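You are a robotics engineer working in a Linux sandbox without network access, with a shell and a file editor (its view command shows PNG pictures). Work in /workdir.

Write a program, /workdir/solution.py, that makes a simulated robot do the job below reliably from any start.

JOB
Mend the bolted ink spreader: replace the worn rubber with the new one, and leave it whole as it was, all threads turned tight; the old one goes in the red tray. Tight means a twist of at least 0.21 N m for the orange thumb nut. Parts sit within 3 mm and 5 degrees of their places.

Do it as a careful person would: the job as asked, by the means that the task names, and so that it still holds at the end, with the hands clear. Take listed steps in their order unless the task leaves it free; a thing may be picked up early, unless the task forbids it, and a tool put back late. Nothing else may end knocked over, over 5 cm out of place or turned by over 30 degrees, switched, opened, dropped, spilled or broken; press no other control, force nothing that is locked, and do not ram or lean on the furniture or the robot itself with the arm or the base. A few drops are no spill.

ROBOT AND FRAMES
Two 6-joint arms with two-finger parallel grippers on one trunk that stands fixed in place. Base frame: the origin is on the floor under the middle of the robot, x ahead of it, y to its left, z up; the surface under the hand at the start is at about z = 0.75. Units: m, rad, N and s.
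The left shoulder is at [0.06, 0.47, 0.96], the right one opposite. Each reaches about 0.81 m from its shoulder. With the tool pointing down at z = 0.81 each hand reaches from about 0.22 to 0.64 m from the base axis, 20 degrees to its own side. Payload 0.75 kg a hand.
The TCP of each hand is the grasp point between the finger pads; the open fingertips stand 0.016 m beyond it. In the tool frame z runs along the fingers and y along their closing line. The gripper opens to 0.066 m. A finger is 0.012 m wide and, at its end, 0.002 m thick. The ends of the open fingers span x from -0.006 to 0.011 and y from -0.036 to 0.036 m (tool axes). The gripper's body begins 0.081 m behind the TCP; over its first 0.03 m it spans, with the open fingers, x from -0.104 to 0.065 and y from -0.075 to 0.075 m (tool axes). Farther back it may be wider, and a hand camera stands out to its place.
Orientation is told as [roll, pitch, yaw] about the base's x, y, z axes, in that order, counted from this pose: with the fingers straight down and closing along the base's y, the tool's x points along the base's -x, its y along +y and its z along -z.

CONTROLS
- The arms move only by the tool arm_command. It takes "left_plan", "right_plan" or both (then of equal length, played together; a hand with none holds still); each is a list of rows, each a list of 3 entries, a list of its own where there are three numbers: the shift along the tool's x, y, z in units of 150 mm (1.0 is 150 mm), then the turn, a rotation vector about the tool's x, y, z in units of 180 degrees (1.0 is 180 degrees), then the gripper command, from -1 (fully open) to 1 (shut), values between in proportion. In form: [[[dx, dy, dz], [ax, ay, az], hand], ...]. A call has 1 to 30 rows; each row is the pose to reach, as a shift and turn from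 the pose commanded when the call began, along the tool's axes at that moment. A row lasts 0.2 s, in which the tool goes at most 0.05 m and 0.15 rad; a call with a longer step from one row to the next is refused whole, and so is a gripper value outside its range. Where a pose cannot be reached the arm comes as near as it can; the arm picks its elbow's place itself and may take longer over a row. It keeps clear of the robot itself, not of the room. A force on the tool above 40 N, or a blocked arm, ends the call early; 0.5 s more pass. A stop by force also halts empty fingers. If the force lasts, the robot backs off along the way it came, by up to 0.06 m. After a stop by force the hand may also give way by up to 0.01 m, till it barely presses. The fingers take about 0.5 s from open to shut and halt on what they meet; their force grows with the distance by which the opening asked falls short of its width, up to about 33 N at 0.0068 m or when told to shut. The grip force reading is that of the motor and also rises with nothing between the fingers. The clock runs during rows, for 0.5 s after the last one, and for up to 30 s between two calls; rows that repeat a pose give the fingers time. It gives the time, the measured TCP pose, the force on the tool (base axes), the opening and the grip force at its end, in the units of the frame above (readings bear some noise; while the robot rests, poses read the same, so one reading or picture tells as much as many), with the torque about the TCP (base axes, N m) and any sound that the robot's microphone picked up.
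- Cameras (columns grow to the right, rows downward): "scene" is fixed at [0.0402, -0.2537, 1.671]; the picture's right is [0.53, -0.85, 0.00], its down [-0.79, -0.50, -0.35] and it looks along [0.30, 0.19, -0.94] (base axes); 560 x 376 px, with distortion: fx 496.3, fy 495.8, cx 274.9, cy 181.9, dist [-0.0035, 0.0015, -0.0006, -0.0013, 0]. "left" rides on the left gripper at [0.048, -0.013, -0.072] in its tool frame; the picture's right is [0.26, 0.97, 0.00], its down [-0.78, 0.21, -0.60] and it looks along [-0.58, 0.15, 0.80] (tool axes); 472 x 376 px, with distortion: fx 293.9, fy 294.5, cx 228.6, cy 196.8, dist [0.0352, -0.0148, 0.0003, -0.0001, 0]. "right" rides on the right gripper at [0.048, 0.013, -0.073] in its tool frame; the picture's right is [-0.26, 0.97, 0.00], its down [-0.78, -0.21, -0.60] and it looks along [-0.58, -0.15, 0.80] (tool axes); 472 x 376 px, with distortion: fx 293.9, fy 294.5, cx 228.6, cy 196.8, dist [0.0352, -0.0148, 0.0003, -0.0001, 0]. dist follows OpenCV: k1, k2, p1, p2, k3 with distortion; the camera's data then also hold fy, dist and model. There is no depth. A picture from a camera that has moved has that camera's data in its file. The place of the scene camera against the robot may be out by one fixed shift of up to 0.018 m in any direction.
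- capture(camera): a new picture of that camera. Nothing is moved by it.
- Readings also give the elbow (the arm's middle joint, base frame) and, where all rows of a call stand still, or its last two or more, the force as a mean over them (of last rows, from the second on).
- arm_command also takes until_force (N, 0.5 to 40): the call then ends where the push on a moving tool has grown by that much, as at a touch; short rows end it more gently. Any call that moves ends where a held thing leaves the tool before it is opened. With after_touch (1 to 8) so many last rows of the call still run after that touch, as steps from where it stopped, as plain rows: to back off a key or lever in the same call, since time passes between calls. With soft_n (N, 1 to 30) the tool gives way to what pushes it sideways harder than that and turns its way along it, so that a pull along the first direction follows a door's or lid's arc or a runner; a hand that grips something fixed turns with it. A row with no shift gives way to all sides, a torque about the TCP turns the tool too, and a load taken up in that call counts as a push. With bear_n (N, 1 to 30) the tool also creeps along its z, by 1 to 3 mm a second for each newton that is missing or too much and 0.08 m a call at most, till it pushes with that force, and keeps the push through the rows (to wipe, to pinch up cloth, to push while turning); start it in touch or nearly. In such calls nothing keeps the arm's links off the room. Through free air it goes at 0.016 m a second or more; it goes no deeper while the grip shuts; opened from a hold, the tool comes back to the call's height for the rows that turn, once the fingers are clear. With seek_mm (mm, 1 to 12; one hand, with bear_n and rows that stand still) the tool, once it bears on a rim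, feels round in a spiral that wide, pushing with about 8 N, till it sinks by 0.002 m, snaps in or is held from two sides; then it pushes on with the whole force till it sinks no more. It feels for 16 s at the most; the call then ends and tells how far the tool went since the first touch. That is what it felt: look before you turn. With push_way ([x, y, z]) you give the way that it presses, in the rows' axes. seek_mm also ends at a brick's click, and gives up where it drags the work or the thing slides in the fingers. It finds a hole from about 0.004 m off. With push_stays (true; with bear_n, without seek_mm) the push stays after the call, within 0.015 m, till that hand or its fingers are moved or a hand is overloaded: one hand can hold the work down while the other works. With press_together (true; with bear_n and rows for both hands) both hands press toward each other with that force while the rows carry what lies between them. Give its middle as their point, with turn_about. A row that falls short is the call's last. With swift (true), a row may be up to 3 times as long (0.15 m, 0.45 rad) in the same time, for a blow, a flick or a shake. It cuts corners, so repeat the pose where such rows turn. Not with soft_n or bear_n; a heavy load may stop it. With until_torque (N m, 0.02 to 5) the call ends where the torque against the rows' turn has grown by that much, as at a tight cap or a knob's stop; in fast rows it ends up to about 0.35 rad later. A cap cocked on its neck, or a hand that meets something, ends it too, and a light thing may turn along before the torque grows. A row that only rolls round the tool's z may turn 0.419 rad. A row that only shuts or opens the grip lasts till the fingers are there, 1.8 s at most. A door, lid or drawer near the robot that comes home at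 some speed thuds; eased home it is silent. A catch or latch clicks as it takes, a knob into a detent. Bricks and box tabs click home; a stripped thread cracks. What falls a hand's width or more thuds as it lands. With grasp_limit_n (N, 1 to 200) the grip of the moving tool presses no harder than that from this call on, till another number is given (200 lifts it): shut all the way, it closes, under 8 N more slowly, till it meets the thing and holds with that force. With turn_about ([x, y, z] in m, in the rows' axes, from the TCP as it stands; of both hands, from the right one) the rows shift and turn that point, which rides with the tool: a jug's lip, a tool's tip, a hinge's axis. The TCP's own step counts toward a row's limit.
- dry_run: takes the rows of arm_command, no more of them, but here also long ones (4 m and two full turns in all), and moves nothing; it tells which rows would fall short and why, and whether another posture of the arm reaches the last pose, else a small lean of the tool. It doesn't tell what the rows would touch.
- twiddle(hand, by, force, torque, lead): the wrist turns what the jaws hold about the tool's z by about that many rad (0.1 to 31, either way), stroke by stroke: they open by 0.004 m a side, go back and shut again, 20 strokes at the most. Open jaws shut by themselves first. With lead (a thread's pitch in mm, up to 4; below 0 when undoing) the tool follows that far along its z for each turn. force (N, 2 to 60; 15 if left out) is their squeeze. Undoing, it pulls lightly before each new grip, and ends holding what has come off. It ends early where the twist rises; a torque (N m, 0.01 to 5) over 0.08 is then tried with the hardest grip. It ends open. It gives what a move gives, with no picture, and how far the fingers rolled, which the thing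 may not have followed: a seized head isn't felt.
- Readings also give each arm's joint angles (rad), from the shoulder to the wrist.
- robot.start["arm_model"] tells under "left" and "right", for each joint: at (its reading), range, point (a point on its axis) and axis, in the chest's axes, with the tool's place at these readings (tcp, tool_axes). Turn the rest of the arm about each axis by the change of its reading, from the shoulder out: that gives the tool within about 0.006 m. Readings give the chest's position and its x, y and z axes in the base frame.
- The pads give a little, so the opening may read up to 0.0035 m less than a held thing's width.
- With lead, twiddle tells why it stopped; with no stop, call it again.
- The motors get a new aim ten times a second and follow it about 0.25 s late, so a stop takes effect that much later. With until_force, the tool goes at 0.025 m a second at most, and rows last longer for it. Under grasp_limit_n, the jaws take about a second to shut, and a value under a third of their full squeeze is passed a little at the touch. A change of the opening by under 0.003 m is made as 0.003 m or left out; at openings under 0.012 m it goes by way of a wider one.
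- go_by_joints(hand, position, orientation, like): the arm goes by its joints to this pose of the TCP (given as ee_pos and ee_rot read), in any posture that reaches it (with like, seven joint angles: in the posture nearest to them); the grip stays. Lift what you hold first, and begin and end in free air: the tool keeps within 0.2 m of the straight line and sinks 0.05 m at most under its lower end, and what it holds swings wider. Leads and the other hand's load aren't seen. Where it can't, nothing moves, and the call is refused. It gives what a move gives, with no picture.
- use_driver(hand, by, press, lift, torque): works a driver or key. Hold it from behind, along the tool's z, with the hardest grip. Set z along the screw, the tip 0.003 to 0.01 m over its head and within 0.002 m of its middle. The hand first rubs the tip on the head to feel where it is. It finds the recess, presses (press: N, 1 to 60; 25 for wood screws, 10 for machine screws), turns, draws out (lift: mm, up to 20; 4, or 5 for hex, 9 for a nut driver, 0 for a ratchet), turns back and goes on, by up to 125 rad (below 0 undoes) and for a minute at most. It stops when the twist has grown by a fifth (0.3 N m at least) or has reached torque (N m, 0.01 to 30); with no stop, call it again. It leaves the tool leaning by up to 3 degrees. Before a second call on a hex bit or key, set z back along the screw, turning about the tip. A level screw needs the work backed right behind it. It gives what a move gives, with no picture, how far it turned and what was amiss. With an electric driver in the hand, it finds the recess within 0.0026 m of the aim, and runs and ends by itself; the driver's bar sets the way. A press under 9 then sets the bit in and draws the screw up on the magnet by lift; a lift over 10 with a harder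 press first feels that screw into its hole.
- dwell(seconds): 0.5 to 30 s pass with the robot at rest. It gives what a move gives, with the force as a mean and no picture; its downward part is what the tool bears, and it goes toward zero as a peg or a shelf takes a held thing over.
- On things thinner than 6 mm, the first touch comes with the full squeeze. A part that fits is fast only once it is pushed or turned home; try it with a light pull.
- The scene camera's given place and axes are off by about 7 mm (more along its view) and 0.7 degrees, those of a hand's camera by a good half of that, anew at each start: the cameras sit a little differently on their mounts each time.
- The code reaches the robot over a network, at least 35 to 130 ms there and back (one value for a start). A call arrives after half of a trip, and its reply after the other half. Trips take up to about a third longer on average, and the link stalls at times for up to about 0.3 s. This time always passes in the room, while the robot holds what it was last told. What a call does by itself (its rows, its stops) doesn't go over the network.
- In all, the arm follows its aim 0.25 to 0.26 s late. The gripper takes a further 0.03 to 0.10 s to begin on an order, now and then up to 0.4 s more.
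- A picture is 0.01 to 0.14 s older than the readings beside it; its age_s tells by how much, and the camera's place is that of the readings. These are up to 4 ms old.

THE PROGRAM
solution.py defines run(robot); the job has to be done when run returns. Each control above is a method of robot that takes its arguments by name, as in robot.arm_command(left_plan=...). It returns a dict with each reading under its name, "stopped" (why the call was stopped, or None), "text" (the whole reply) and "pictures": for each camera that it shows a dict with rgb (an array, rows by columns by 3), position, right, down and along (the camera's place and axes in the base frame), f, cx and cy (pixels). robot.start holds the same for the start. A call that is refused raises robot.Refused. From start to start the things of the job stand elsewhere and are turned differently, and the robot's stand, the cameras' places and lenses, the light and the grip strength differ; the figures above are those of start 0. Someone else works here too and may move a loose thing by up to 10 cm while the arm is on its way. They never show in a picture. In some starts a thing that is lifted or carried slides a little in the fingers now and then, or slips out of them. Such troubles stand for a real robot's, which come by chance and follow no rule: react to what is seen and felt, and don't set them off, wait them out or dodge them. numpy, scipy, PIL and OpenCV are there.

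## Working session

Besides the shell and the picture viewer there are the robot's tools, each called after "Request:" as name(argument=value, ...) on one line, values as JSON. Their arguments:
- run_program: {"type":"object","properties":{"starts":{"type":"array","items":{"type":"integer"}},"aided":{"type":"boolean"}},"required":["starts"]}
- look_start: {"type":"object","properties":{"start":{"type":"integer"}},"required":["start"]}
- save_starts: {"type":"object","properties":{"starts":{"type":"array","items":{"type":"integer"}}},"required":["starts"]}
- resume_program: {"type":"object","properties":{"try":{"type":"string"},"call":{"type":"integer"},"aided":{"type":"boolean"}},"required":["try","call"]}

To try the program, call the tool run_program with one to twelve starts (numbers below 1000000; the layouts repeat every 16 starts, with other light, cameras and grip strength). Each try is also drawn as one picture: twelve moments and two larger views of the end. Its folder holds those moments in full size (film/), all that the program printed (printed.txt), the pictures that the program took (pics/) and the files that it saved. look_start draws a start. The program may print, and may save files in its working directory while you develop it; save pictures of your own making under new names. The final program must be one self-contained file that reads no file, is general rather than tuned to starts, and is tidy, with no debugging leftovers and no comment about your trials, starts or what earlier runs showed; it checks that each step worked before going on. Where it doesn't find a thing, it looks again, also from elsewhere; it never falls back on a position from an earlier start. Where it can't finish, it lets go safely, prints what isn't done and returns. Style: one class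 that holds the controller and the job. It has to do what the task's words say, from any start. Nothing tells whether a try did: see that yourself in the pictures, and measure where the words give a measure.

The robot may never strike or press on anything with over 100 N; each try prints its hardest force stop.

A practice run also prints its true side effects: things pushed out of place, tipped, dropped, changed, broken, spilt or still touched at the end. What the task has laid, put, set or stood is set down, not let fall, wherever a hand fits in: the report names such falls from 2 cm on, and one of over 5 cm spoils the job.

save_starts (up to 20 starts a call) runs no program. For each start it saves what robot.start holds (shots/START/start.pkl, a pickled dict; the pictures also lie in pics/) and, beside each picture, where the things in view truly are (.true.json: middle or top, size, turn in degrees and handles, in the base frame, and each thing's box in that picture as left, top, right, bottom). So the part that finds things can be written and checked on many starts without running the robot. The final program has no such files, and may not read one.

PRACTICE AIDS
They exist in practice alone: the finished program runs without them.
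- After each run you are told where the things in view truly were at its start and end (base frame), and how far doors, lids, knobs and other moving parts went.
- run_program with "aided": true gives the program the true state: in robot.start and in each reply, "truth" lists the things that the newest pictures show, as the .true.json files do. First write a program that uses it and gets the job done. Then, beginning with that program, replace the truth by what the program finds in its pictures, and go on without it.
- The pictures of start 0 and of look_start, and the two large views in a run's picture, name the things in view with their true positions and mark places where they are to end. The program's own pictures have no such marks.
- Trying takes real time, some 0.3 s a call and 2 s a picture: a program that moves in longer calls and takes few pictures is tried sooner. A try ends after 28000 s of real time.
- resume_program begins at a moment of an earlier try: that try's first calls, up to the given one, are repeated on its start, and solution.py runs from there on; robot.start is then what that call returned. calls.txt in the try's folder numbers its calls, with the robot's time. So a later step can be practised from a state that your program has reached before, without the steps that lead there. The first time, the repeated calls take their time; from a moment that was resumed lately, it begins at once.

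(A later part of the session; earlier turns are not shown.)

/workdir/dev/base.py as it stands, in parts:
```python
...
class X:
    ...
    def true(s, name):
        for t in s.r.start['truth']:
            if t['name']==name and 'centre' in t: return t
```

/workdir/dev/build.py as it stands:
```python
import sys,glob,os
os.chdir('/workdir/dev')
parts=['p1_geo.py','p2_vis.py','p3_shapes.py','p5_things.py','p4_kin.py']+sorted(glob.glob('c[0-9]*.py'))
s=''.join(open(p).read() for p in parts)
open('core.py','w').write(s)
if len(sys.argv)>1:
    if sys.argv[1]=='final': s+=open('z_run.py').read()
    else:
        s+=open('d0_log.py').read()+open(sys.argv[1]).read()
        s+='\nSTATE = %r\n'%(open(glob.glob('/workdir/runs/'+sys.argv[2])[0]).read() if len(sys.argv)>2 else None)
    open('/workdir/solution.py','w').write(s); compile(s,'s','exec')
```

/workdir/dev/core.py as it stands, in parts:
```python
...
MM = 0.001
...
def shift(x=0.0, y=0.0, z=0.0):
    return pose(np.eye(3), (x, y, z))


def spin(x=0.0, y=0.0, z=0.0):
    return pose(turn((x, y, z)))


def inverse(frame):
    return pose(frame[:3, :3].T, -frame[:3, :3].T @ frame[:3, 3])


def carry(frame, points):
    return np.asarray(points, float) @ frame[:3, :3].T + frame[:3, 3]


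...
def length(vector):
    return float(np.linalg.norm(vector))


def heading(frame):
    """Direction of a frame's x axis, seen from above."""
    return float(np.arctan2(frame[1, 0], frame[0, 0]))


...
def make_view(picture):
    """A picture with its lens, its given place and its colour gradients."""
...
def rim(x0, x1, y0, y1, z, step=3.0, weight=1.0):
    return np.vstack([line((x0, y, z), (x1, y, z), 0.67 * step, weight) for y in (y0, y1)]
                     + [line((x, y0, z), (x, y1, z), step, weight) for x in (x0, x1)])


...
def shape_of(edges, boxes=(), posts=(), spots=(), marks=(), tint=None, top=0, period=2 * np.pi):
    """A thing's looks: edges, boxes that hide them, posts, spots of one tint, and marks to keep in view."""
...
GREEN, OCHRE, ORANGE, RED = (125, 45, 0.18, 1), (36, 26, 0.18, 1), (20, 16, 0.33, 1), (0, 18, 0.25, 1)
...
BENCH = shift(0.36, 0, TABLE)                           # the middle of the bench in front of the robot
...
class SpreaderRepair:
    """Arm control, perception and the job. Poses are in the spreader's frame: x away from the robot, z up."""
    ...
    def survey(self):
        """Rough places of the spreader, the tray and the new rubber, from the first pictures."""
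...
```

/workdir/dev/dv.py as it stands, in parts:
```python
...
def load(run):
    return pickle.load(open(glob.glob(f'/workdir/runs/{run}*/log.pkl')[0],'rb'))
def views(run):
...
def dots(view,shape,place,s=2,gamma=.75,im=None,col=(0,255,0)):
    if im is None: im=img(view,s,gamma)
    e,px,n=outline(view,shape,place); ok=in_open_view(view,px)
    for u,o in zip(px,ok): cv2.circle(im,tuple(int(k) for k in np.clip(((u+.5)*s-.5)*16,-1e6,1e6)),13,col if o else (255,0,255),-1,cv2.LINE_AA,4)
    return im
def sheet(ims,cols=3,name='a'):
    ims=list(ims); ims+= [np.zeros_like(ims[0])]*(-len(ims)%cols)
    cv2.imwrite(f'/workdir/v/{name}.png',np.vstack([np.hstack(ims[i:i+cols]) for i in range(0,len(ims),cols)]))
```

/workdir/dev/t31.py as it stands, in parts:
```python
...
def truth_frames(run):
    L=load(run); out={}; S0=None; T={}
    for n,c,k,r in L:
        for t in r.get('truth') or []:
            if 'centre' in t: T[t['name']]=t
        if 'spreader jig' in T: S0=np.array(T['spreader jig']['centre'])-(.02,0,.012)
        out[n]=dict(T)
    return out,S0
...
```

```bash
cd /workdir/dev; cat c3_hand.py c4_job.py z_run.py
```

```text
    # ------------------------------------------------------------ handling

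    def grips(self, part):
        """Ways to hold a part, as (cost, the tool's pose in the part's frame)."""
        if part is self.nut:
            return [(0.0, hand_pose(0, 0, part.tips + 0.016, yaw)) for yaw in np.arange(8) * np.pi / 4]
        return [(abs(along) / 0.02 + abs(lean) / 0.15,
                 shift(y=along, z=part.tips + 5 * MM * abs(lean)) @ spin(x=lean)
                 @ hand_pose(0, 0, 0.016, yaw) @ shift(x=-3 * MM))
                for yaw in (np.pi / 2, -np.pi / 2) for along in (0, 0.02, -0.02, 0.035, -0.035)
                for lean in (0, 0.12, -0.12, 0.24, -0.24, 0.36, -0.36)]

    def plan(self, part, goal):
        """The handiest arm and grip to take a part to a goal in one go; None if there is none."""
        choices = []
        for price, grip in self.grips(part):
            start = part.frame @ grip
            price += sum(3 * np.exp(-length(gap(other, start) / ([0.015] * 3 + [0.5] * 3)) ** 2)
                         for other in part.failed)
            for place in goal.places:
                end = goal.base.frame @ place @ grip
                overlap = max(leaflet_overlap(start), leaflet_overlap(end))
                turning = 0.1 * length(gap(start, end)[3:])
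                choices += [(price + 100 * overlap + turning + 0.3 * (arm is not self.working)
                             + 0.05 * length(gap(self.tool(arm), start)[3:]), arm, grip, place)
                            for arm in self.arms.values() if overlap < 0.035]
        for price, arm, grip, place in sorted(choices, key=lambda choice: choice[0]):
            poses = [frame @ grip for frame in (part.frame, goal.base.frame @ place)]
            if price <= goal.limit + 3 * len(part.failed) and all(
                    within_reach(arm, shift(z=rise) @ target) for target in poses for rise in (0, 0.1 - target[2, 3])):
                return arm, grip
        return None

    def holds(self, arm, part):
        return abs(self.width(arm) + 1.5 * MM - part.width) < 3.5 * MM

    def pick(self, arm, part, grip):
        """Look at a part from close above, grip it, lift it and measure how it lies in the hand."""
        expected, part.sure = part.frame, False
        self.travel(arm, shift(z=0.045) @ expected @ grip @ shift(x=0.01))
        if not self.sight(part, self.look(arm), NEAR, expected[:2, 3]):
            raise Trouble(f"the {part.name} is not where it was")
        if length((part.frame - expected)[:3, 3]) > 0.02 or length(gap(expected, part.frame)[3:]) > 0.4:
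            raise Trouble(f"the {part.name} has moved")
        target, part.sure = part.frame @ grip, False
        self.open_to(arm, part.opening)
        self.move(arm, target @ shift(z=-0.014), 0.015)
        self.settle(arm, target @ shift(z=-0.014), 2 * MM, 2 * MM)
        self.move(arm, target, 7 * MM)
        self.settle(arm, target, 1 * MM, 1 * MM, tries=5)
        if not self.sight(part, self.look(arm), CLOSE):
            raise Trouble(f"the {part.name} is not between the fingers")
        part.sure = False
        part.failed.append(target)
        if gap(part.frame @ grip, self.tool(arm))[2] < -4 * MM:
            raise Trouble(f"the fingers do not get down beside the {part.name}")
        self.shut(arm, 15 if part is self.nut else 200)
        if not self.holds(arm, part):
            raise Trouble(f"the {part.name} was not gripped")
        self.take(arm, part)
        self.rise(arm)
        self.check_hold(arm)
        part.failed.pop()

    def take(self, arm, part):
        """Note how a part that has just been gripped lies in the hand."""
        arm.held, arm.hold, arm.misses = part, inverse(self.tool(arm)) @ part.frame, 0
        arm.hold[1, 3] = 0.0

    def check_hold(self, arm):
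        view = self.look(arm)
        if not (self.holds(arm, arm.held) and view.held):
            raise Trouble(f"the {arm.held.name} is not well in the hand")
        return view

    def handiest(self, arm, goal):
        """The place of a goal that the hand reaches best, as it holds the part."""
        def cost(place):
            target = goal.base.frame @ place @ inverse(arm.hold)
            return (10 * (not within_reach(arm, target)) + 100 * leaflet_overlap(target)
                    + 0.1 * length(gap(self.tool(arm), target)[3:]))

        return min(goal.places, key=cost)

    def face_goal(self, arm, base, place):
        """Bring the held part beside its place on a base, and measure both in one picture."""
        used = []
        for attempt in range(4):
            over = self.raised(arm, base.frame @ place @ inverse(arm.hold))
            if base.shape is None:
                self.travel(arm, over)
                self.check_hold(arm)
                return
            choices = [(10 * length((x, y, z)), shift(x, y, z) @ over) for z in (0, 0.03, 0.06)
                       for x in np.arange(-4, 5) * 0.015 for y in np.arange(-3, 4) * 0.02]
            target = self.best_view(arm, carry(base.frame, base.shape.marks), choices, used)
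            if target is None:
                break
            used.append(target)
            self.travel(arm, target)
            expected, view = base.frame[:2, 3], self.check_hold(arm)
            if base is self.spreader:
                seen = self.sight(base, view, NEAR if attempt > 1 else IN_JIG)
            else:
                seen = self.sight(base, view, NEAR, expected if attempt else None)
            if seen and length(base.frame[:2, 3] - expected) < 0.02:
                return
        base.sure = base is self.spreader
        raise Trouble(f"the {base.name} is not seen")

    def lay(self, arm, frame):
        """Set the held part down at a frame."""
        target = frame @ inverse(arm.hold)
        self.travel(arm, target)
        self.move(arm, shift(z=0.012) @ target, 0.015)
        self.settle(arm, shift(z=0.012) @ target, 2 * MM, 2 * MM, tries=2)
        self.move(arm, shift(z=-1.5 * MM) @ target, 4 * MM)

    def thread_on(self, arm, frame):
        """Lower the held part over the posts to a frame."""
        target, upward = frame @ inverse(arm.hold), frame[:3, 2]
        rise = STUD_TOP + 3.5 * MM - frame[2, 3]
        above = shift(*upward * rise) @ target
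        self.move(arm, shift(z=6 * MM) @ above, 0.015)
        self.move(arm, above, 0.015)
        self.settle(arm, above, 0.5 * MM, tries=8)
        self.creep(arm, shift(z=-1.5 * MM) @ target, -upward * (rise + 1.5 * MM))
        if self.tool(arm)[2, 3] - target[2, 3] > 3 * MM:
            raise Trouble(f"the {arm.held.name} does not go over the posts")

    def let_go(self, arm):
        part = arm.held
        part.frame = self.tool(arm) @ arm.hold
        self.open_to(arm, part.opening)
        self.rise(arm)

    def set_down(self, arm):
        """Lay the held part at its resting place, by feel alone."""
        rest = arm.held.rest
        self.lay(arm, rest.base.frame @ self.handiest(arm, rest))
        self.let_go(arm)

    def put(self, arm, goal):
        """Put the held part at a goal and see where it has come to lie."""
        part, place = arm.held, self.handiest(arm, goal)
        self.face_goal(arm, goal.base, place)
        lower = self.thread_on if goal.base is self.spreader else self.lay
        lower(arm, goal.base.frame @ place)
        self.let_go(arm)
        self.sight(part, self.look(arm), NEAR)

    def lies_at(self, part, goal):
        """Whether a part lies at a goal; it is looked for first if that is in doubt."""
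        for thing in (part, goal.base):
            if not thing.sure:
                self.seek(thing)
        return any(np.all(np.abs(gap(goal.base.frame @ place, part.frame)) < goal.leeway) for place in goal.places)

    def bring(self, part, goal):
        """Take a part to a goal, by way of its resting place if no hand reaches both ends."""
        for _ in range(4):
            arm = self.working
            if not arm.held:
                if self.lies_at(part, goal):
                    return
                leg, found = goal, self.plan(part, goal)
                if not found:
                    leg, found = part.rest, self.plan(part, part.rest)
                if not found:
                    raise Trouble(f"the {part.name} is out of reach")
                if leg.base is self.spreader:
                    self.inspect((self.new, self.bar, self.nut).index(part))
                arm, grip = found
                arm.goal = leg
                self.pick(arm, part, grip)
            self.put(arm, arm.goal)
        if not self.lies_at(part, goal):
            raise Trouble(f"the {part.name} does not stay in its place")

    def recover(self, arm):
        """After a mishap: lift the hand clear; open it if it is empty, set down a load that keeps failing."""
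        self.command(arm, [np.zeros(6)] * 3)
        if arm.held and self.width(arm) > 6 * MM:
            arm.misses += 1
            if arm.misses >= 3:
                self.set_down(arm)
        else:
            if arm.held:
                arm.held.frame = levelled(self.tool(arm) @ arm.hold, 0.01)
            self.open_to(arm, min(0.066, max(0.04, self.width(arm) + 0.012)))
        self.rise(arm)

    # ------------------------------------------------------------ the nut

    def nut_pose(self, arm, underside):
        """The tool round the nut on the stud, with the wrist rolled as it is."""
        height = self.spreader.frame[2, 3] + underside + self.nut.tips + 0.016
        return hand_pose(*self.nut.frame[:2, 3], height, heading(self.tool(arm)) + np.pi)

    def see_nut(self, arm):
        """Look at the nut on the stud from close above; returns the height of its underside."""
        self.open_to(arm, self.nut.opening)
        self.travel(arm, shift(z=0.025) @ self.nut_pose(arm, NUT_HOME))
        self.nut.sure = False
        if not (self.sight(self.nut, self.look(arm), NEAR) and self.lies_at(self.nut, self.nut_seat)):
            raise Trouble("the thumb nut is not seen on the stud")
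        return self.nut.frame[2, 3] - self.spreader.frame[2, 3]

    def grip_nut(self, arm, underside, wrist, force):
        """Wind the open hand back round the nut and grip it."""
        self.nut.sure = False
        self.open_to(arm, 0.04)
        self.roll(arm, wrist - self.wrist(arm))
        target = self.nut_pose(arm, underside)
        if length(gap(self.tool(arm), target)[:3]) > 6 * MM:
            self.move(arm, target, 7 * MM)
        self.settle(arm, target, 1.0 * MM, 1.5 * MM, tries=4)
        self.shut(arm, force)
        if not self.holds(arm, self.nut):
            raise Trouble("the thumb nut is not between the fingers")

    def nut_comes_off(self, arm):
        """Lift the gripped nut a little; if the spreader comes up with it, put it down again."""
        start, spreader = self.tool(arm), self.spreader.frame
        self.nut.frame = start @ inverse(hand_pose(0, 0, self.nut.tips + 0.016, np.pi / 2))
        self.take(arm, self.nut)
        self.draw_off(arm)
        seen = self.sight(self.spreader, self.check_hold(arm), NEAR)
        free = not seen or seen.frame[2, 3] - spreader[2, 3] < 3 * MM
        self.spreader.frame = spreader
        if not free:
            self.creep(arm, start, start[:3, 3] - self.tool(arm)[:3, 3])
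            self.open_to(arm, 0.04)
        return free

    def unscrew(self, arm):
        """Turn the nut off the stud; ends holding it."""
        underside = max(NUT_HOME, self.see_nut(arm) - 1.5 * MM)
        for stroke in range(12):
            self.grip_nut(arm, min(underside, NUT_FREE), SWING, 15 if stroke else 200)
            self.roll(arm, -2 * SWING)
            underside += PITCH * SWING / np.pi
            if underside > NUT_FREE + 0.5 * PITCH and self.nut_comes_off(arm):
                return
        raise Trouble("the thumb nut does not come off")

    def run_down(self, arm):
        """Turn the nut down with a light grip till it is snug, slowly toward the end."""
        underside = self.see_nut(arm)
        for stroke in range(10):
            self.grip_nut(arm, max(underside, NUT_HOME), -SWING, 15)
            if not stroke:
                self.move(arm, shift(z=-1.5 * MM) @ self.tool(arm))
            pace = 0.41 if underside > NUT_HOME + 2 * PITCH else 0.2
            if self.roll(arm, 2 * SWING, pace, until_torque=SNUG) or self.twist(arm) > SNUG:
                return
            underside -= PITCH * SWING / np.pi
        raise Trouble("the thumb nut does not take its thread")

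    def tighten(self, arm):
        """Turn the snug nut on in small steps, with the full grip, till it reads tight."""
        if self.see_nut(arm) > NUT_HOME + 1.8 * MM:
            raise Trouble("the thumb nut binds before it is down")
        self.grip_nut(arm, NUT_HOME, min(self.wrist(arm), 0.5), 200)
        twists = [0.0]
        for _ in range(28):
            self.roll(arm, 0.07 if twists[-1] < 0.75 * TIGHT else 0.035)
            twists.append(self.twist(arm))
            if np.mean(twists[-2:]) > TIGHT:
                return
        raise Trouble("the thumb nut does not get tight")

    def take_nut_off(self):
        if not self.working.held and self.lies_at(self.nut, self.nut_seat):
            self.spreader.shape, self.main.goal = spreader_shape(2), self.nut.rest
            self.unscrew(self.main)
        self.bring(self.nut, self.nut.rest)

    def put_nut_on(self):
        self.bring(self.nut, self.nut_seat)
        self.run_down(self.working)
        self.tighten(self.working)
        self.see_nut(self.working)

    # ------------------------------------------------------------ the handle

    def reseat(self, arm):
        """Slide the handle, which has ridden up on the jig's blocks, back till it drops between them."""
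        frame, middle = self.spreader.frame, np.array([0.031, 0, 0.013])
        grips = [frame @ hand_pose(0.056, y, 0.047, yaw) for y in (0, 0.04, -0.04) for yaw in (np.pi / 2, -np.pi / 2)]
        grip = next((grip for grip in grips if within_reach(arm, grip)), None)
        if grip is None:
            raise Trouble("the handle is out of reach")
        self.open_to(arm, 0.052)
        self.travel(arm, grip)
        self.settle(arm, self.raised(arm, grip), 1 * MM, 3 * MM)
        self.move(arm, grip, 7 * MM)
        self.shut(arm, 10)
        off = (carry(frame, middle) - middle) * [1, 1, 0]
        back = shift(*middle - 1.5 * MM * unit(off)) @ spin(z=-heading(frame)) @ shift(*-middle - off)
        self.move(arm, back @ grip, 1.5 * MM)
        self.open_to(arm, 0.052)
        self.rise(arm)

    def inspect(self, layers):
        """See that the spreader, with this many parts on it, sits in its jig."""
        arm, used, self.spreader.shape = self.main, [], spreader_shape(layers)
        for _ in range(4):
            target = self.viewpoint(arm, carry(self.spreader.frame, self.spreader.shape.marks), 0.085, used)
            if target is None:
                break
            used.append(target)
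            self.travel(arm, target)
            if self.sight(self.spreader, self.look(arm), NEAR):
                if np.all(np.abs(gap(np.eye(4), self.spreader.frame)) < SEATED):
                    self.spreader.frame = levelled(self.spreader.frame @ shift(z=NUT_HOME))
                    return
                if len(used) > 1:
                    self.reseat(arm)
        raise Trouble("the spreader is not seen sitting in its jig")

    # ------------------------------------------------------------ the whole

    def set_out(self):
        """Where the parts are, where they are to go, and where they rest meanwhile, in front of the jig."""
        side = 1 if self.main.side == "left" else -1
        bench = SimpleNamespace(name="bench", shape=None, frame=np.eye(4), sure=True)
        self.nut.rest = make_goal(bench, turns_of(shift(-0.1, 0.075 * side), 8), (20, 20, 6, 200, 200, 500))
        self.bar.rest = make_goal(bench, turns_of(shift(-0.1, -0.025 * side), 2), (15, 15, 6, 100, 150, 200))
        self.worn.rest = self.new.rest = make_goal(self.bar, turns_of(shift(z=0.01), 2), np.zeros(6))
        self.in_tray = make_goal(self.tray, turns_of(shift(z=0.004) @ spin(z=np.pi / 2), 2), (33, 22, 6, 70, 120, 500))
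        self.rubber_seat = make_goal(self.spreader, [shift(-0.011, 0, 0.025)], (2.5, 2.5, 2.5, 30, 60, 35), 2.5)
        self.bar_seat = make_goal(self.spreader, turns_of(shift(z=0.034), 2), (2.5, 2.5, 2.5, 30, 80, 35))
        self.nut_seat = make_goal(self.spreader, turns_of(shift(z=NUT_FREE), 8), (3, 3, 8, 100, 100, 500))
        self.worn.frame, self.bar.frame = self.rubber_seat.places[0], self.bar_seat.places[0]
        self.nut.frame = shift(z=NUT_HOME)
        self.worn.sure = self.bar.sure = self.nut.sure = True

    def steps(self):
        return [("look over the bench", self.survey),
                ("find the spreader", self.find_bearings),
                ("take the thumb nut off", self.take_nut_off),
                ("check the spreader", lambda: self.inspect(2)),
                ("take the clamp bar off", lambda: self.bring(self.bar, self.bar.rest)),
                ("check the spreader", lambda: self.inspect(1)),
                ("lay the worn rubber in the red tray", lambda: self.bring(self.worn, self.in_tray)),
                ("put the new rubber on", lambda: self.bring(self.new, self.rubber_seat)),
                ("put the clamp bar on", lambda: self.bring(self.bar, self.bar_seat)),
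                ("screw the thumb nut on tight", self.put_nut_on),
                ("check the whole spreader", lambda: self.inspect(3))]

    def persist(self, step):
        """Do a step, beginning it anew after each mishap; returns whether it got done."""
        for attempt in range(8):
            try:
                if attempt and self.working:
                    self.recover(self.working)
                step()
                return True
            except (Trouble, self.robot.Refused) as error:
                self.note(error)
        return False

    def note(self, error):
        print("Mishap:", error)

    def stand_back(self):
        """Set down what is still held and take the hand away."""
        arm = self.working
        if arm is None:
            return
        if arm.held:
            self.set_down(arm)
        self.open_to(arm, max(0.04, self.width(arm)))
        self.park(arm)

    def mend(self):
        steps = self.steps()
        while steps and self.persist(steps[0][1]):
            steps.pop(0)
        self.persist(self.stand_back)
        if steps:
            print("Not done:", "; ".join(words for words, _ in steps))
        else:
            print("The spreader is mended and the worn rubber lies in the red tray.")


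def run(robot):
    SpreaderRepair(robot).mend()
```

```bash
cd /workdir/dev; cat d0_log.py e20.py dv.py t31.py t30.py
```

```text
import pickle, base64, zlib, traceback, time
np.set_printoptions(precision=2, suppress=True, linewidth=170)
_fit_near = fit_near
FITS = []
def fit_near(view, shape, frame, doubt):
    f = _fit_near(view, shape, frame, doubt)
    if len(FITS) < 4000: FITS.append((getattr(view, 'n', 0), shape, frame, doubt, f and (f.frame, f.match, f.count / f.total, f.tint)))
    return f
class Dev(SpreaderRepair):
    def __init__(self, robot, state=None):
        self.log = []; self.out = open('dev.txt', 'w'); self.n = 0
        super().__init__(robot)
        if state is not None:
            self.__dict__.update(pickle.loads(zlib.decompress(base64.b64decode(state))))
            self.robot = robot; self.readings.update(robot.start)
    def say(self, *a):
        print('[%d %.0fs]' % (self.n, self.readings['clock']), *a, file=self.out, flush=True)
    def note(self, e):
        self.say('TROUBLE', e); print(self.n, str(e)[:150])
    def call(self, control, **k):
        r = super().call(control, **k); self.n += 1
        rr = {a: b for a, b in r.items() if a != 'pictures'}
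        if control == 'capture':
            rr['picture'] = {**r['pictures'][k['camera']]}; rr['picture']['rgb'] = np.array(rr['picture']['rgb'], np.uint8)
        self.log.append((self.n, control, k, rr))
        extra = ' / '.join(l for l in r['text'].split('\n') if l and not l.startswith(('left_', 'right_', 'chest', 'clock')))
        if r.get('stopped') or control not in ('arm_command', 'capture') or any(x in k for x in ('bear_n', 'until_torque')) or 'sound' in extra.lower() or 'heard' in extra.lower():
            self.say(control, {a: b for a, b in k.items() if 'plan' not in a}, 'STOP:', r.get('stopped'), '|', extra)
        return r
    def view_of(self, arm, picture):
        v = super().view_of(arm, picture); v.n = self.n
        if self.log:
            self.log[-1][3]['state'] = dict(camera=v.camera, joints=v.joints, mount=arm.mount, offsets=arm.offsets, width=self.width(arm), covered=np.packbits(v.covered), side=arm.side, base=arm.base)
        return v
    def look(self, arm):
        v = super().look(arm)
        if arm.held:
            self.log[-1][3]['state']['covered2'] = np.packbits(v.covered)
            f = v.held
            self.say('  held', arm.held.name, f and '%.2f %.2f' % (f.match, f.count / f.total), arm.hold[:3, 3] * 1000, 'up', arm.hold[:3, 2] * 57.3, self.versus(arm.held.name, self.tool(arm) @ arm.hold))
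        return v
    NAMES = {'spreader': ('spreader handle', (31, 0, 33.3)), 'red tray': ('red tray', (0, 0, 14)), 'thumb nut': ('orange thumb nut', (0, 0, 8)), 'clamp bar': ('clamp bar', (0, 0, 5)), 'worn rubber': ('worn rubber', (0, 0, 4.5)), 'new rubber': ('new rubber', (0, 0, 4.5))}
    def versus(self, name, frame):
        T = {t['name']: t for t in self.readings.get('truth') or [] if 'centre' in t}
        if 'spreader jig' in T: self.S0 = np.array(T['spreader jig']['centre']) - (.02, 0, .012)
        n, c = self.NAMES[name]
        if n not in T or not hasattr(self, 'S0'): return ''
        return 'err %s tilt %s' % ((carry(frame, np.array(c) * MM) - (np.array(T[n]['centre']) - self.S0)) * 1000, T[n]['tilt'])
    def sight(self, thing, view, doubt, around=None):
        f = super().sight(thing, view, doubt, around)
        self.say('  sight', thing.name, *(['%.2f %.2f %.2f' % (f.match, f.count / f.total, f.tint), f.frame[:3, 3] * 1000, np.degrees(turn_vector(f.frame[:3, :3])), self.versus(thing.name, f.frame)] if f else ['NONE']))
        return f
    def show(self, arm, tag, target=None):
        T = self.tool(arm)
        e = base_gap(target, T) * 1000 if target is not None else T[:3, 3] * 1000
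        self.say(tag, arm.side[0], e, 'q6 %.2f' % self.wrist(arm), 'F', self.reading(arm, 'contact_force'), 'M', self.reading(arm, 'torque'), 'w %.1f' % (self.width(arm) * 1000), self.reading(arm, 'grip_force'))
    def move(self, arm, target, stride=.03):
        super().move(arm, target, stride); self.show(arm, 'move %s' % (target[:3, 3] * 1000).round(), target)
    def settle(self, arm, target, *a, **k):
        n = self.n; super().settle(arm, target, *a, **k); self.show(arm, 'settle x%d' % (self.n - n), target)
    def creep(self, arm, target, *a, **k):
        self.trace = []; r = super().creep(arm, target, *a, **k)
        self.say('   trace', ' '.join('(%.1f %.1f %.1f)' % tuple(((t - target)[:3, 3] * 1000)) for t in self.trace)); self.trace = None
        self.show(arm, 'creep %s %s' % ((target[:3, 3] * 1000).round(), r), target); return r
    def follow(self, arm, path):
        super().follow(arm, path)
        if getattr(self, 'trace', None) is not None: self.trace.append(self.tool(arm))
    def roll(self, arm, angle, *a, **k):
        r = super().roll(arm, angle, *a, **k); self.show(arm, 'roll %.2f %s' % (angle, r)); return r
    def shut(self, arm, force=200):
        super().shut(arm, force); self.show(arm, 'shut')
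    def persist(self, step):
        r = super().persist(step); self.k = getattr(self, 'k', 0) + 1
        self.mark('s%02d' % self.k); self.save(); return r
    def steps(self):
        return super().steps()[getattr(self, 'k', 0):]
    def plan(self, part, goal):
        r = super().plan(part, goal)
        self.say('PLAN', part.name, '->', goal.base.name, r and (r[0].side, r[1][:3, 3] * 1000, r[1][:3, 2], r[1][:3, 0]))
        return r
    def take_bearings(self, arm):
        super().take_bearings(arm); self.say('BEARINGS', arm.side, 'offsets', arm.offsets * 1000, 'fingers %.2f' % arm.fingers.match, 'S', inverse(arm.base)[:3, 3] * 1000, '%.1f' % np.degrees(heading(arm.base)))
    def mark(self, name):
        d = {a: b for a, b in self.__dict__.items() if a not in ('log', 'out', 'robot')}
        d['readings'] = {a: b for a, b in self.readings.items() if a not in ('pictures', 'truth', 'text')}
        views = {s: a.view for s, a in self.arms.items()}
        for a in self.arms.values(): a.view = a.view and SimpleNamespace(**{k: getattr(a.view, k) for k in ('focal', 'middle', 'dist', 'size', 'covered')})
        open('state_%s_%d.txt' % (name, self.n), 'wb').write(base64.b64encode(zlib.compress(pickle.dumps(d))))
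        for s, a in self.arms.items(): a.view = views[s]
        self.say('MARK', name)
    def save(self):
        pickle.dump(self.log, open('log.pkl', 'wb')); pickle.dump(FITS, open('fits.pkl', 'wb'))
def run(robot):
    x = Dev(robot, STATE); t = time.time()
    try: experiment(x)
    except Exception: x.say(traceback.format_exc()); print(traceback.format_exc()[-400:])
    finally: x.save(); print('calls', x.n, 'clock', x.readings['clock'], 'real %.0f' % (time.time() - t))
def experiment(x):
    x.mend()
import pickle,glob,os,sys
exec(open('/workdir/dev/core.py').read())
np.set_printoptions(precision=2, suppress=True, linewidth=170)
def load(run):
    return pickle.load(open(glob.glob(f'/workdir/runs/{run}*/log.pkl')[0],'rb'))
def views(run):
    out={}
    for n,c,k,r in load(run):
        if c=='capture':
            v=make_view(r['picture']); v.rgb=r['picture']['rgb']; v.n=n; v.truth=r.get('truth'); v.given=v.camera.copy()
            if 'state' in r:
                s=r['state']; v.__dict__.update(s); v.covered=np.unpackbits(s['covered'])[:376*472].reshape(376,472).copy()
            out[n]=v
    return out
def img(v,s=2,gamma=.75,mask=False):
    im=(255*(np.clip(cv2.resize((v.rgb if hasattr(v,'rgb') else v.smooth)[...,::-1].astype(np.float32),None,fx=s,fy=s,interpolation=cv2.INTER_CUBIC),0,255)/255.)**gamma).astype(np.uint8)
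    if mask:
        c,_=cv2.findContours(cv2.resize(v.covered,im.shape[1::-1],interpolation=0),cv2.RETR_LIST,cv2.CHAIN_APPROX_NONE); cv2.drawContours(im,c,-1,(255,255,0),1)
    if hasattr(v,'n'): cv2.putText(im,str(v.n),(5,22),0,.7,(0,255,255),2)
    return im
def dots(view,shape,place,s=2,gamma=.75,im=None,col=(0,255,0)):
    if im is None: im=img(view,s,gamma)
    e,px,n=outline(view,shape,place); ok=in_open_view(view,px)
    for u,o in zip(px,ok): cv2.circle(im,tuple(int(k) for k in np.clip(((u+.5)*s-.5)*16,-1e6,1e6)),13,col if o else (255,0,255),-1,cv2.LINE_AA,4)
    return im
def sheet(ims,cols=3,name='a'):
    ims=list(ims); ims+= [np.zeros_like(ims[0])]*(-len(ims)%cols)
    cv2.imwrite(f'/workdir/v/{name}.png',np.vstack([np.hstack(ims[i:i+cols]) for i in range(0,len(ims),cols)]))
from dv import *
def truth_frames(run):
    L=load(run); out={}; S0=None; T={}
    for n,c,k,r in L:
        for t in r.get('truth') or []:
            if 'centre' in t: T[t['name']]=t
        if 'spreader jig' in T: S0=np.array(T['spreader jig']['centre'])-(.02,0,.012)
        out[n]=dict(T)
    return out,S0
if __name__=='__main__':
  for run in sorted(glob.glob('/workdir/runs/01[67]*')):
    run=run.split('/')[-1]; V=views(run); TT,S0=truth_frames(run); last=TT[max(TT)]
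    t=last['red tray']; 
    if run.endswith('16'): print(t)
    c=np.array(t['centre'])-S0; F=shift(c[0],c[1],0)@spin(z=np.radians(t['yaw']+90) if 'yaw' in t else np.radians(t['turn']+90))
    H=[];G=[]
    for n,v in V.items():
        if n<17: continue
        hsv=cv2.cvtColor(np.clip(v.smooth,0,255)/np.float32(255),cv2.COLOR_RGB2HSV)
        P=carry(inverse(v.camera)@F,np.vstack([patch(np.linspace(-80,80,9),(-52,52),25),patch((-86,86),np.linspace(-40,40,5),25)])*MM); px=project(v,P); ok=in_open_view(v,px)&(P[:,2]>.03)
        if ok.sum()>10 and 'covered2' not in [l for l in load(run) if l[0]==n][0][3]['state'] if False else ok.sum()>10:
            s=hsv[px[ok,1].round().astype(int),px[ok,0].round().astype(int)]; s[:,0]=(s[:,0]+180)%360-180; s=s[(abs(s[:,0])<20)&(s[:,1]>.2)]
            if len(s)>8: H.append(np.median(s,0))
        P=carry(inverse(v.camera),patch(np.linspace(-260,-170,8),np.linspace(-500,500,40),0)*MM); px=project(v,P); ok=in_open_view(v,px)&(P[:,2]>.03)
        s=hsv[px[ok,1].round().astype(int),px[ok,0].round().astype(int)]; s[:,0]=(s[:,0]+180)%360-180; s=s[(abs(s[:,0])<18)&(s[:,1]>.3)]
        if len(s)>8: G.append(np.median(s,0))
    H=np.array(H);G=np.array(G)
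    print(run[-2:],'tray',*( [H.min(0),H.max(0)] if len(H) else []),'floor',*([G.min(0),G.max(0)] if len(G) else []))
from dv import *
ims=[]
for run,ns in (('017_start18',[99,121]),('017_start19',[98,100,111,138])):
    V=views(run); F=pickle.load(open(f'/workdir/runs/{run}/fits.pkl','rb'))
    for n,shape,frame,doubt,f in F:
        if f and n==0 and shape.tint in (RED,) and f[1]>.8: print(run,shape.tint,f[0][:3,3]*1e3,np.degrees(turn_vector(f[0][:3,:3])),np.round(f[1:],2))
    for n in ns:
        f=[x for x in F if x[0]==n and x[1].tint==RED and x[4]]
        ims.append(dots(V[n],f[0][1],inverse(V[n].camera)@f[0][4][0],s=1.4) if f else img(V[n],1.4))
sheet(ims,3,'a')
```

```bash
cd /workdir; ls shots | wc -l; ls shots/0 shots/0/pics; python3 - <<'E'
import json,glob
for f in sorted(glob.glob('shots/22/pics/*.true.json')):
    d=json.load(open(f)); print(f)
    for t in (d if isinstance(d,list) else d.get('things',d)): print('  ',{k:v for k,v in t.items() if k in('name','centre','top','size','yaw','turn','tilt')})
E
grep -l survey dev/t*.py
```

```text
76
shots/0:
pics
start.pkl

shots/0/pics:
000_left.json
000_left.png
000_left.true.json
000_right.json
000_right.png
000_right.true.json
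000_scene.json
000_scene.png
000_scene.true.json
shots/22/pics/000_left.true.json
   {'name': 'new rubber', 'centre': [0.343, 0.328, 0.771], 'size': [0.14, 0.046, 0.009], 'yaw': -124.0, 'tilt': 0}
   {'name': 'clamp bar', 'centre': [0.355, 0.04, 0.789], 'size': [0.14, 0.024, 0.01], 'yaw': -90.0, 'tilt': 0}
   {'name': 'orange thumb nut', 'centre': [0.355, 0.04, 0.802], 'size': [0.028, 0.028, 0.016], 'yaw': -90.0, 'tilt': 0}
   {'name': 'worn rubber', 'centre': [0.344, 0.04, 0.779], 'size': [0.14, 0.046, 0.009], 'yaw': -90.0, 'tilt': 0}
   {'name': 'red tray', 'top': [0.33, -0.185, 0.754], 'size': [0.112, 0.182], 'yaw': -81.0}
   {'name': 'spreader handle', 'centre': [0.386, 0.04, 0.783], 'size': [0.14, 0.09, 0.041], 'yaw': -90.0, 'tilt': 0}
   {'name': 'red tray', 'centre': [0.33, -0.185, 0.764], 'size': [0.12, 0.19, 0.028], 'yaw': -81.0, 'tilt': 0}
   {'name': 'spreader jig', 'centre': [0.375, 0.04, 0.762], 'size': [0.2, 0.14, 0.025], 'yaw': -90.0, 'tilt': 0}
   {'name': 'spreader leaflet', 'centre': [0.585, 0.01, 0.883], 'size': [0.42, 0.193, 0.265], 'yaw': -90.0, 'tilt': 0}
   {'name': 'spares board', 'centre': [0.352, 0.289, 0.758], 'size': [0.24, 0.2, 0.017], 'yaw': -88.0, 'tilt': 0}
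   {'name': 'flowered cloth', 'centre': [0.593, 0.362, 0.753]}
   {'name': 'cloth scrap', 'centre': [0.476, 0.458, 0.751]}
   {'name': 'foam offcut', 'centre': [0.585, 0.294, 0.752]}
   {'name': 'rubber band', 'centre': [0.409, -0.381, 0.751], 'size': [0.046, 0.025, 0.002], 'yaw': -90.0, 'tilt': 0}
   {'name': 'cord offcut', 'centre': [0.461, -0.382, 0.752]}
   {'name': 'jar lid', 'centre': [0.514, -0.426, 0.813], 'size': [0.057, 0.057, 0.016], 'yaw': -90.0, 'tilt': 0}
shots/22/pics/000_right.true.json
   {'name': 'new rubber', 'centre': [0.343, 0.328, 0.771], 'size': [0.14, 0.046, 0.009], 'yaw': -124.0, 'tilt': 0}
   {'name': 'clamp bar', 'centre': [0.355, 0.04, 0.789], 'size': [0.14, 0.024, 0.01], 'yaw': -90.0, 'tilt': 0}
   {'name': 'orange thumb nut', 'centre': [0.355, 0.04, 0.802], 'size': [0.028, 0.028, 0.016], 'yaw': -90.0, 'tilt': 0}
   {'name': 'worn rubber', 'centre': [0.344, 0.04, 0.779], 'size': [0.14, 0.046, 0.009], 'yaw': -90.0, 'tilt': 0}
   {'name': 'red tray', 'top': [0.33, -0.185, 0.754], 'size': [0.112, 0.182], 'yaw': -81.0}
   {'name': 'spreader handle', 'centre': [0.386, 0.04, 0.783], 'size': [0.14, 0.09, 0.041], 'yaw': -90.0, 'tilt': 0}
   {'name': 'red tray', 'centre': [0.33, -0.185, 0.764], 'size': [0.12, 0.19, 0.028], 'yaw': -81.0, 'tilt': 0}
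   {'name': 'spreader jig', 'centre': [0.375, 0.04, 0.762], 'size': [0.2, 0.14, 0.025], 'yaw': -90.0, 'tilt': 0}
   {'name': 'spreader leaflet', 'centre': [0.585, 0.01, 0.883], 'size': [0.42, 0.193, 0.265], 'yaw': -90.0, 'tilt': 0}
   {'name': 'spares board', 'centre': [0.352, 0.289, 0.758], 'size': [0.24, 0.2, 0.017], 'yaw': -88.0, 'tilt': 0}
   {'name': 'flowered cloth', 'centre': [0.593, 0.362, 0.753]}
   {'name': 'cloth scrap', 'centre': [0.476, 0.458, 0.751]}
   {'name': 'foam offcut', 'centre': [0.585, 0.294, 0.752]}
   {'name': 'rubber band', 'centre': [0.409, -0.381, 0.751], 'size': [0.046, 0.025, 0.002], 'yaw': -90.0, 'tilt': 0}
   {'name': 'cord offcut', 'centre': [0.461, -0.382, 0.752]}
   {'name': 'jar lid', 'centre': [0.514, -0.426, 0.813], 'size': [0.057, 0.057, 0.016], 'yaw': -90.0, 'tilt': 0}
shots/22/pics/000_scene.true.json
   {'name': 'new rubber', 'centre': [0.343, 0.328, 0.771], 'size': [0.14, 0.046, 0.009], 'yaw': -124.0, 'tilt': 0}
   {'name': 'clamp bar', 'centre': [0.355, 0.04, 0.789], 'size': [0.14, 0.024, 0.01], 'yaw': -90.0, 'tilt': 0}
   {'name': 'orange thumb nut', 'centre': [0.355, 0.04, 0.802], 'size': [0.028, 0.028, 0.016], 'yaw': -90.0, 'tilt': 0}
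   {'name': 'worn rubber', 'centre': [0.344, 0.04, 0.779], 'size': [0.14, 0.046, 0.009], 'yaw': -90.0, 'tilt': 0}
   {'name': 'red tray', 'top': [0.33, -0.185, 0.754], 'size': [0.112, 0.182], 'yaw': -81.0}
   {'name': 'spreader handle', 'centre': [0.386, 0.04, 0.783], 'size': [0.14, 0.09, 0.041], 'yaw': -90.0, 'tilt': 0}
   {'name': 'red tray', 'centre': [0.33, -0.185, 0.764], 'size': [0.12, 0.19, 0.028], 'yaw': -81.0, 'tilt': 0}
   {'name': 'spreader jig', 'centre': [0.375, 0.04, 0.762], 'size': [0.2, 0.14, 0.025], 'yaw': -90.0, 'tilt': 0}
   {'name': 'spreader leaflet', 'centre': [0.585, 0.01, 0.883], 'size': [0.42, 0.193, 0.265], 'yaw': -90.0, 'tilt': 0}
   {'name': 'spares board', 'centre': [0.352, 0.289, 0.758], 'size': [0.24, 0.2, 0.017], 'yaw': -88.0, 'tilt': 0}
   {'name': 'flowered cloth', 'centre': [0.593, 0.362, 0.753]}
   {'name': 'cloth scrap', 'centre': [0.476, 0.458, 0.751]}
   {'name': 'foam offcut', 'centre': [0.585, 0.294, 0.752]}
   {'name': 'rubber band', 'centre': [0.409, -0.381, 0.751], 'size': [0.046, 0.025, 0.002], 'yaw': -90.0, 'tilt': 0}
   {'name': 'cord offcut', 'centre': [0.461, -0.382, 0.752]}
   {'name': 'jar lid', 'centre': [0.514, -0.426, 0.813], 'size': [0.057, 0.057, 0.016], 'yaw': -90.0, 'tilt': 0}
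dev/t17.py
```

View /workdir/start0/pics/000_scene.png

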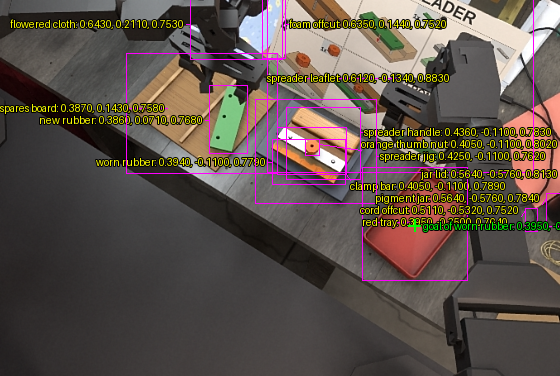

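```bash
cd /workdir/dev; cat > t32.py <<'E'
from dv import *
import json,time
from multiprocessing import Pool
cv2.setNumThreads(1)
class R:
    class Refused(Exception): pass
def one(s):
    r=R(); r.start=pickle.load(open(f'/workdir/shots/{s}/start.pkl','rb'))
    T={t['name']:t for t in json.load(open(f'/workdir/shots/{s}/pics/000_scene.true.json')) if 'centre' in t}
    x=SpreaderRepair(r); t0=time.process_time(); x.survey(); dt=time.process_time()-t0
    out=f'{s:3d} {dt:4.1f}s'
    for thing,name,c,per in ((x.spreader,'spreader handle',(31,0,33.3),360),(x.tray,'red tray',(0,0,14),180),(x.new,'new rubber',(0,0,4.5),360)):
        if thing.frame is None: out+=' | %-28s'%'none'; continue
        F=BENCH@thing.frame; e=(carry(F,np.array(c)*MM)-T[name]['centre'])*1e3
        a=(np.degrees(heading(F))-T[name]['yaw']-90+per/2)%per-per/2
        bad='!' if length(e[:2])>35 or abs(a)>12 else ' '
        out+=' |%s%5.0f %5.0f %5.0f %7.1f  '%(bad,*e,a)
    return out
if __name__=='__main__':
    S=[int(a) for a in sys.argv[1:]] or range(76)
    with Pool(2) as p:
        for l in p.imap(one,S): print(l,flush=True)
E
python3 build.py; time python3 t32.py > /workdir/v/survey0.txt; grep -c . /workdir/v/survey0.txt; grep -E '!|none' /workdir/v/survey0.txt; head -8 /workdir/v/survey0.txt
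```

```text
0multiprocessing.pool.RemoteTraceback: 
"""
Traceback (most recent call last):
  File "/workdir/dev/t32.py", line 14, in one
    F=BENCH@thing.frame; e=(carry(F,np.array(c)*MM)-T[name]['centre'])*1e3
                                                    ~^^^^^^
KeyError: 'spreader handle'
"""

The above exception was the direct cause of the following exception:

Traceback (most recent call last):
  File "/workdir/dev/t32.py", line 22, in <module>
    for l in p.imap(one,S): print(l,flush=True)
             ~~~~~~^^^^^^^
KeyError: 'spreader handle'

real	0m10.801s
user	0m20.549s
sys	0m0.476s
```

```bash
cd /workdir/dev; python3 - <<'E'
import json,glob
from collections import Counter
C=Counter()
for s in range(76):
    for cam in ('scene','left','right'):
        T={t['name'] for t in json.load(open(f'/workdir/shots/{s}/pics/000_{cam}.true.json')) if 'centre' in t}
        C[(cam,)+tuple(n in T for n in ('spreader handle','red tray','new rubber'))]+=1
print(C)
E
cat t17.py
```

```text
Counter({('scene', False, False, False): 76, ('left', False, False, False): 76, ('right', False, False, False): 76})
from dv import *
import json,time
class R: pass
for st in range(int(sys.argv[1]),int(sys.argv[2])):
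    r=R(); r.start=pickle.load(open(f'../shots/{st}/start.pkl','rb')); x=SpreaderRepair(r)
    T={}
    for f in glob.glob(f'../shots/{st}/pics/*.true.json'):
        for t in json.load(open(f))['things']:
            if 'centre' in t: T[t['name']]=t
    S=shift(*T['clamp bar']['centre'][:2],.75)
    x.seek=lambda t:None
    t0=time.time(); x.survey(); o=[st,'%.0fs'%(time.time()-t0)]
    for th,n in ((x.spreader,'clamp bar'),(x.tray,'red tray'),(x.new,'new rubber')):
        o.append(None if th.frame is None else (((BENCH@th.frame)[:2,3]-T[n]['centre'][:2])*1000).round())
    print(*o)
    for a in x.arms.values(): a.base=inverse(S)
    near,far=sorted(x.arms.values(),key=lambda a:shoulder_span(a,np.zeros(3))); x.set_out(near); x.working=near
    fr=lambda n,dz,y0:inverse(S)@shift(*T[n]['centre'])@shift(z=-dz)@spin(z=np.radians(T[n]['yaw']+y0))
    x.spreader.frame=np.eye(4); x.tray.frame=fr('red tray',.014,90); x.new.frame=fr('new rubber',.0045,90); x.worn.frame=shift(-.011,0,.025); x.bar.frame=x.bar_rest.places[0]
    def P(part,goal,lim):
        t0=time.time(); p=x.plan(part,goal,lim); return p and '%s along %.0f lean %.2f (%.1fs)'%(p[0].side,p[1][1,3]*1000,p[1][1,2],time.time()-t0)
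    print('   worn',P(x.worn,x.in_tray,np.inf),'| new',P(x.new,x.rubber_seat,2.5),'| relay',P(x.new,x.relay,np.inf))
    used=[];t0=time.time()
    for i in range(3):
        v=x.viewpoint(far,x.spreader.shape.marks,.085,used); used.append(v)
    print('   far',far.side,*[((v[:3,3]*1000).round(),round(np.degrees(wrapped(heading(v)+np.pi)))) for v in used],'%.1fs'%(time.time()-t0),flush=True)
```

```bash
cd /workdir/dev; sed -i "s/000_scene.true.json')) if/000_scene.true.json'))['things'] if/" t32.py; time python3 t32.py > /workdir/v/survey0.txt; grep -c . /workdir/v/survey0.txt; grep -E '!|none' /workdir/v/survey0.txt; head -8 /workdir/v/survey0.txt
```

```text
76
  2 23.3s |     5    13     5     2.0   |    17    13    -1     2.5   | none                        
 11  6.6s |    -8    14    -7    -0.0   |! -238   684    -7   -87.8   |   -11    15    -7    -0.4  
 14 23.6s | none                         |   -14    18     8     1.2   |!  -24   -49    -5    -0.7  
 16 21.8s |    -7     8    -3    -1.2   |    -1    10   -34    -0.3   | none                        
 19 10.8s |!  -57    -9    -4   179.2   |     6   -11    -3    -0.8   |     6   -10    -1    -2.4  
 22 14.3s |!  -66     2     1  -179.0   |     1     3    -3     1.5   |     3    17    -8     0.4  
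 27 12.7s |    -6   -32   -15     2.4   |!   13   -40   -28     3.3   |   -11    14    -6     0.6  
 29  9.0s |    -5    13    10     0.0   |! -143   720     0    80.2   |    19     6     7    -6.7  
 34 25.1s |     7    19     9     1.7   |    25    15   -38     2.2   | none                        
 38 23.0s | none                         |     3     3    -5     1.2   |     6    -8    -4     1.2  
 40 11.8s |    -9     3    -3    -3.1   |!   51    26     0    -1.4   |     8    10     3    -3.1  
 46 28.0s | none                         |     6   -10   -13    -1.7   |    -2    -6   -13    -0.9  
 58  8.9s |    10     3    12    -0.3   |! -211   691    -6    88.2   |   -19     5    -6    -0.8  
 59 12.1s |!   -1   -37    -9     0.6   |!   26   -44   -29     2.4   |   -10    11    -4     0.4  
 66 21.2s |     8    19     9     1.7   |    18    19    -4     2.2   | none                        
 68 10.4s |!   11   -38    -6    -2.1   |    -1     4     0    -0.0   |    14    -5    -6     1.2  
 69  9.6s |   -16   -21    10     1.9   |   -12   -14   -32    -0.1   |!  -27   -23   -12     1.2  
 75 11.4s |!    4   -36   -13     2.6   |!   26   -49   -31     2.6   |    -9    12    -5     0.2  
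  0 10.8s |    -8     6    -4    -1.5   |     8     4   -14    -0.9   |    -4     8    -1    -1.2  
  1 11.7s |    -5     4     1     3.1   |    14    -5   -36     3.0   |     5   -14    -2     4.1  
  2 23.3s |     5    13     5     2.0   |    17    13    -1     2.5   | none                        
  3 13.6s |     5   -10    -5    -0.6   |     8   -13    -9    -0.8   |    -4   -10     5     0.9  
  4 10.2s |    30    -4     9     2.7   |    -0    13    -4    -0.5   |    20    -8    -1     2.1  
  5 11.8s |    -6   -19    13     3.2   |    -7   -11   -17    -0.4   |   -21   -20    -9     2.1  
  6 10.5s |    14    -6     5     0.8   |     1     2    -3     1.3   |    10    -7    -2     1.4  
  7 12.8s |    -9    27     5     0.4   |    -3     7    -5     1.0   |     1   -16    -3     1.8  
real	8m38.649s
user	16m56.087s
sys	0m6.507s
```

```bash
cd /workdir/dev; cat > t33.py <<'E'
from t31 import *
# collect all hand pictures in which the tray lies, with true frames
D=[]
for run in sorted(glob.glob('/workdir/runs/01[67]*')):
    run=run.split('/')[-1]; V=views(run); TT,S0=truth_frames(run); L={l[0]:l for l in load(run)}
    F=pickle.load(open(f'/workdir/runs/{run}/fits.pkl','rb'))
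    asked={}
    for n,shape,frame,doubt,f in F:
        if shape.tint==RED and n and n not in asked: asked[n]=(frame,doubt)
    for n,v in V.items():
        if n not in asked or 'red tray' not in TT[n]: continue
        t=TT[n]['red tray']; c=np.array(t['centre'])-S0; Fr=shift(c[0],c[1],0)@spin(z=np.radians(t['yaw']+90))
        s=L[n][3]['state']; held='covered2' in s
        if held: v.covered=np.unpackbits(s['covered2'])[:376*472].reshape(376,472).copy()
        D.append(dict(run=run,n=n,rgb=v.rgb,pic={k:x for k,x in L[n][3]['picture'].items()},camera=v.camera,covered=v.covered,true=Fr,held=held,asked=asked[n]))
pickle.dump(D,open('traydata.pkl','wb')); print(len(D),sum(d['held'] for d in D))
E
python3 t33.py; cat > t34.py <<'E'
from dv import *
D=pickle.load(open('traydata.pkl','rb'))
def V(d):
    v=make_view(d['pic']); v.rgb=d['rgb']; v.camera=d['camera']; v.covered=d['covered']; v.n=d['run'][-2:]+':%d'%d['n']; return v
if __name__=='__main__':
    sh=shape_of([rim(-95,95,-60,60,28,8),rim(-95,95,-60,60,0,8)])
    sheet([dots(V(d),sh,inverse(d['camera'])@d['true'],s=1.2) for d in D[:12]],3)
E
python3 t34.py
```

```text
47 20
```

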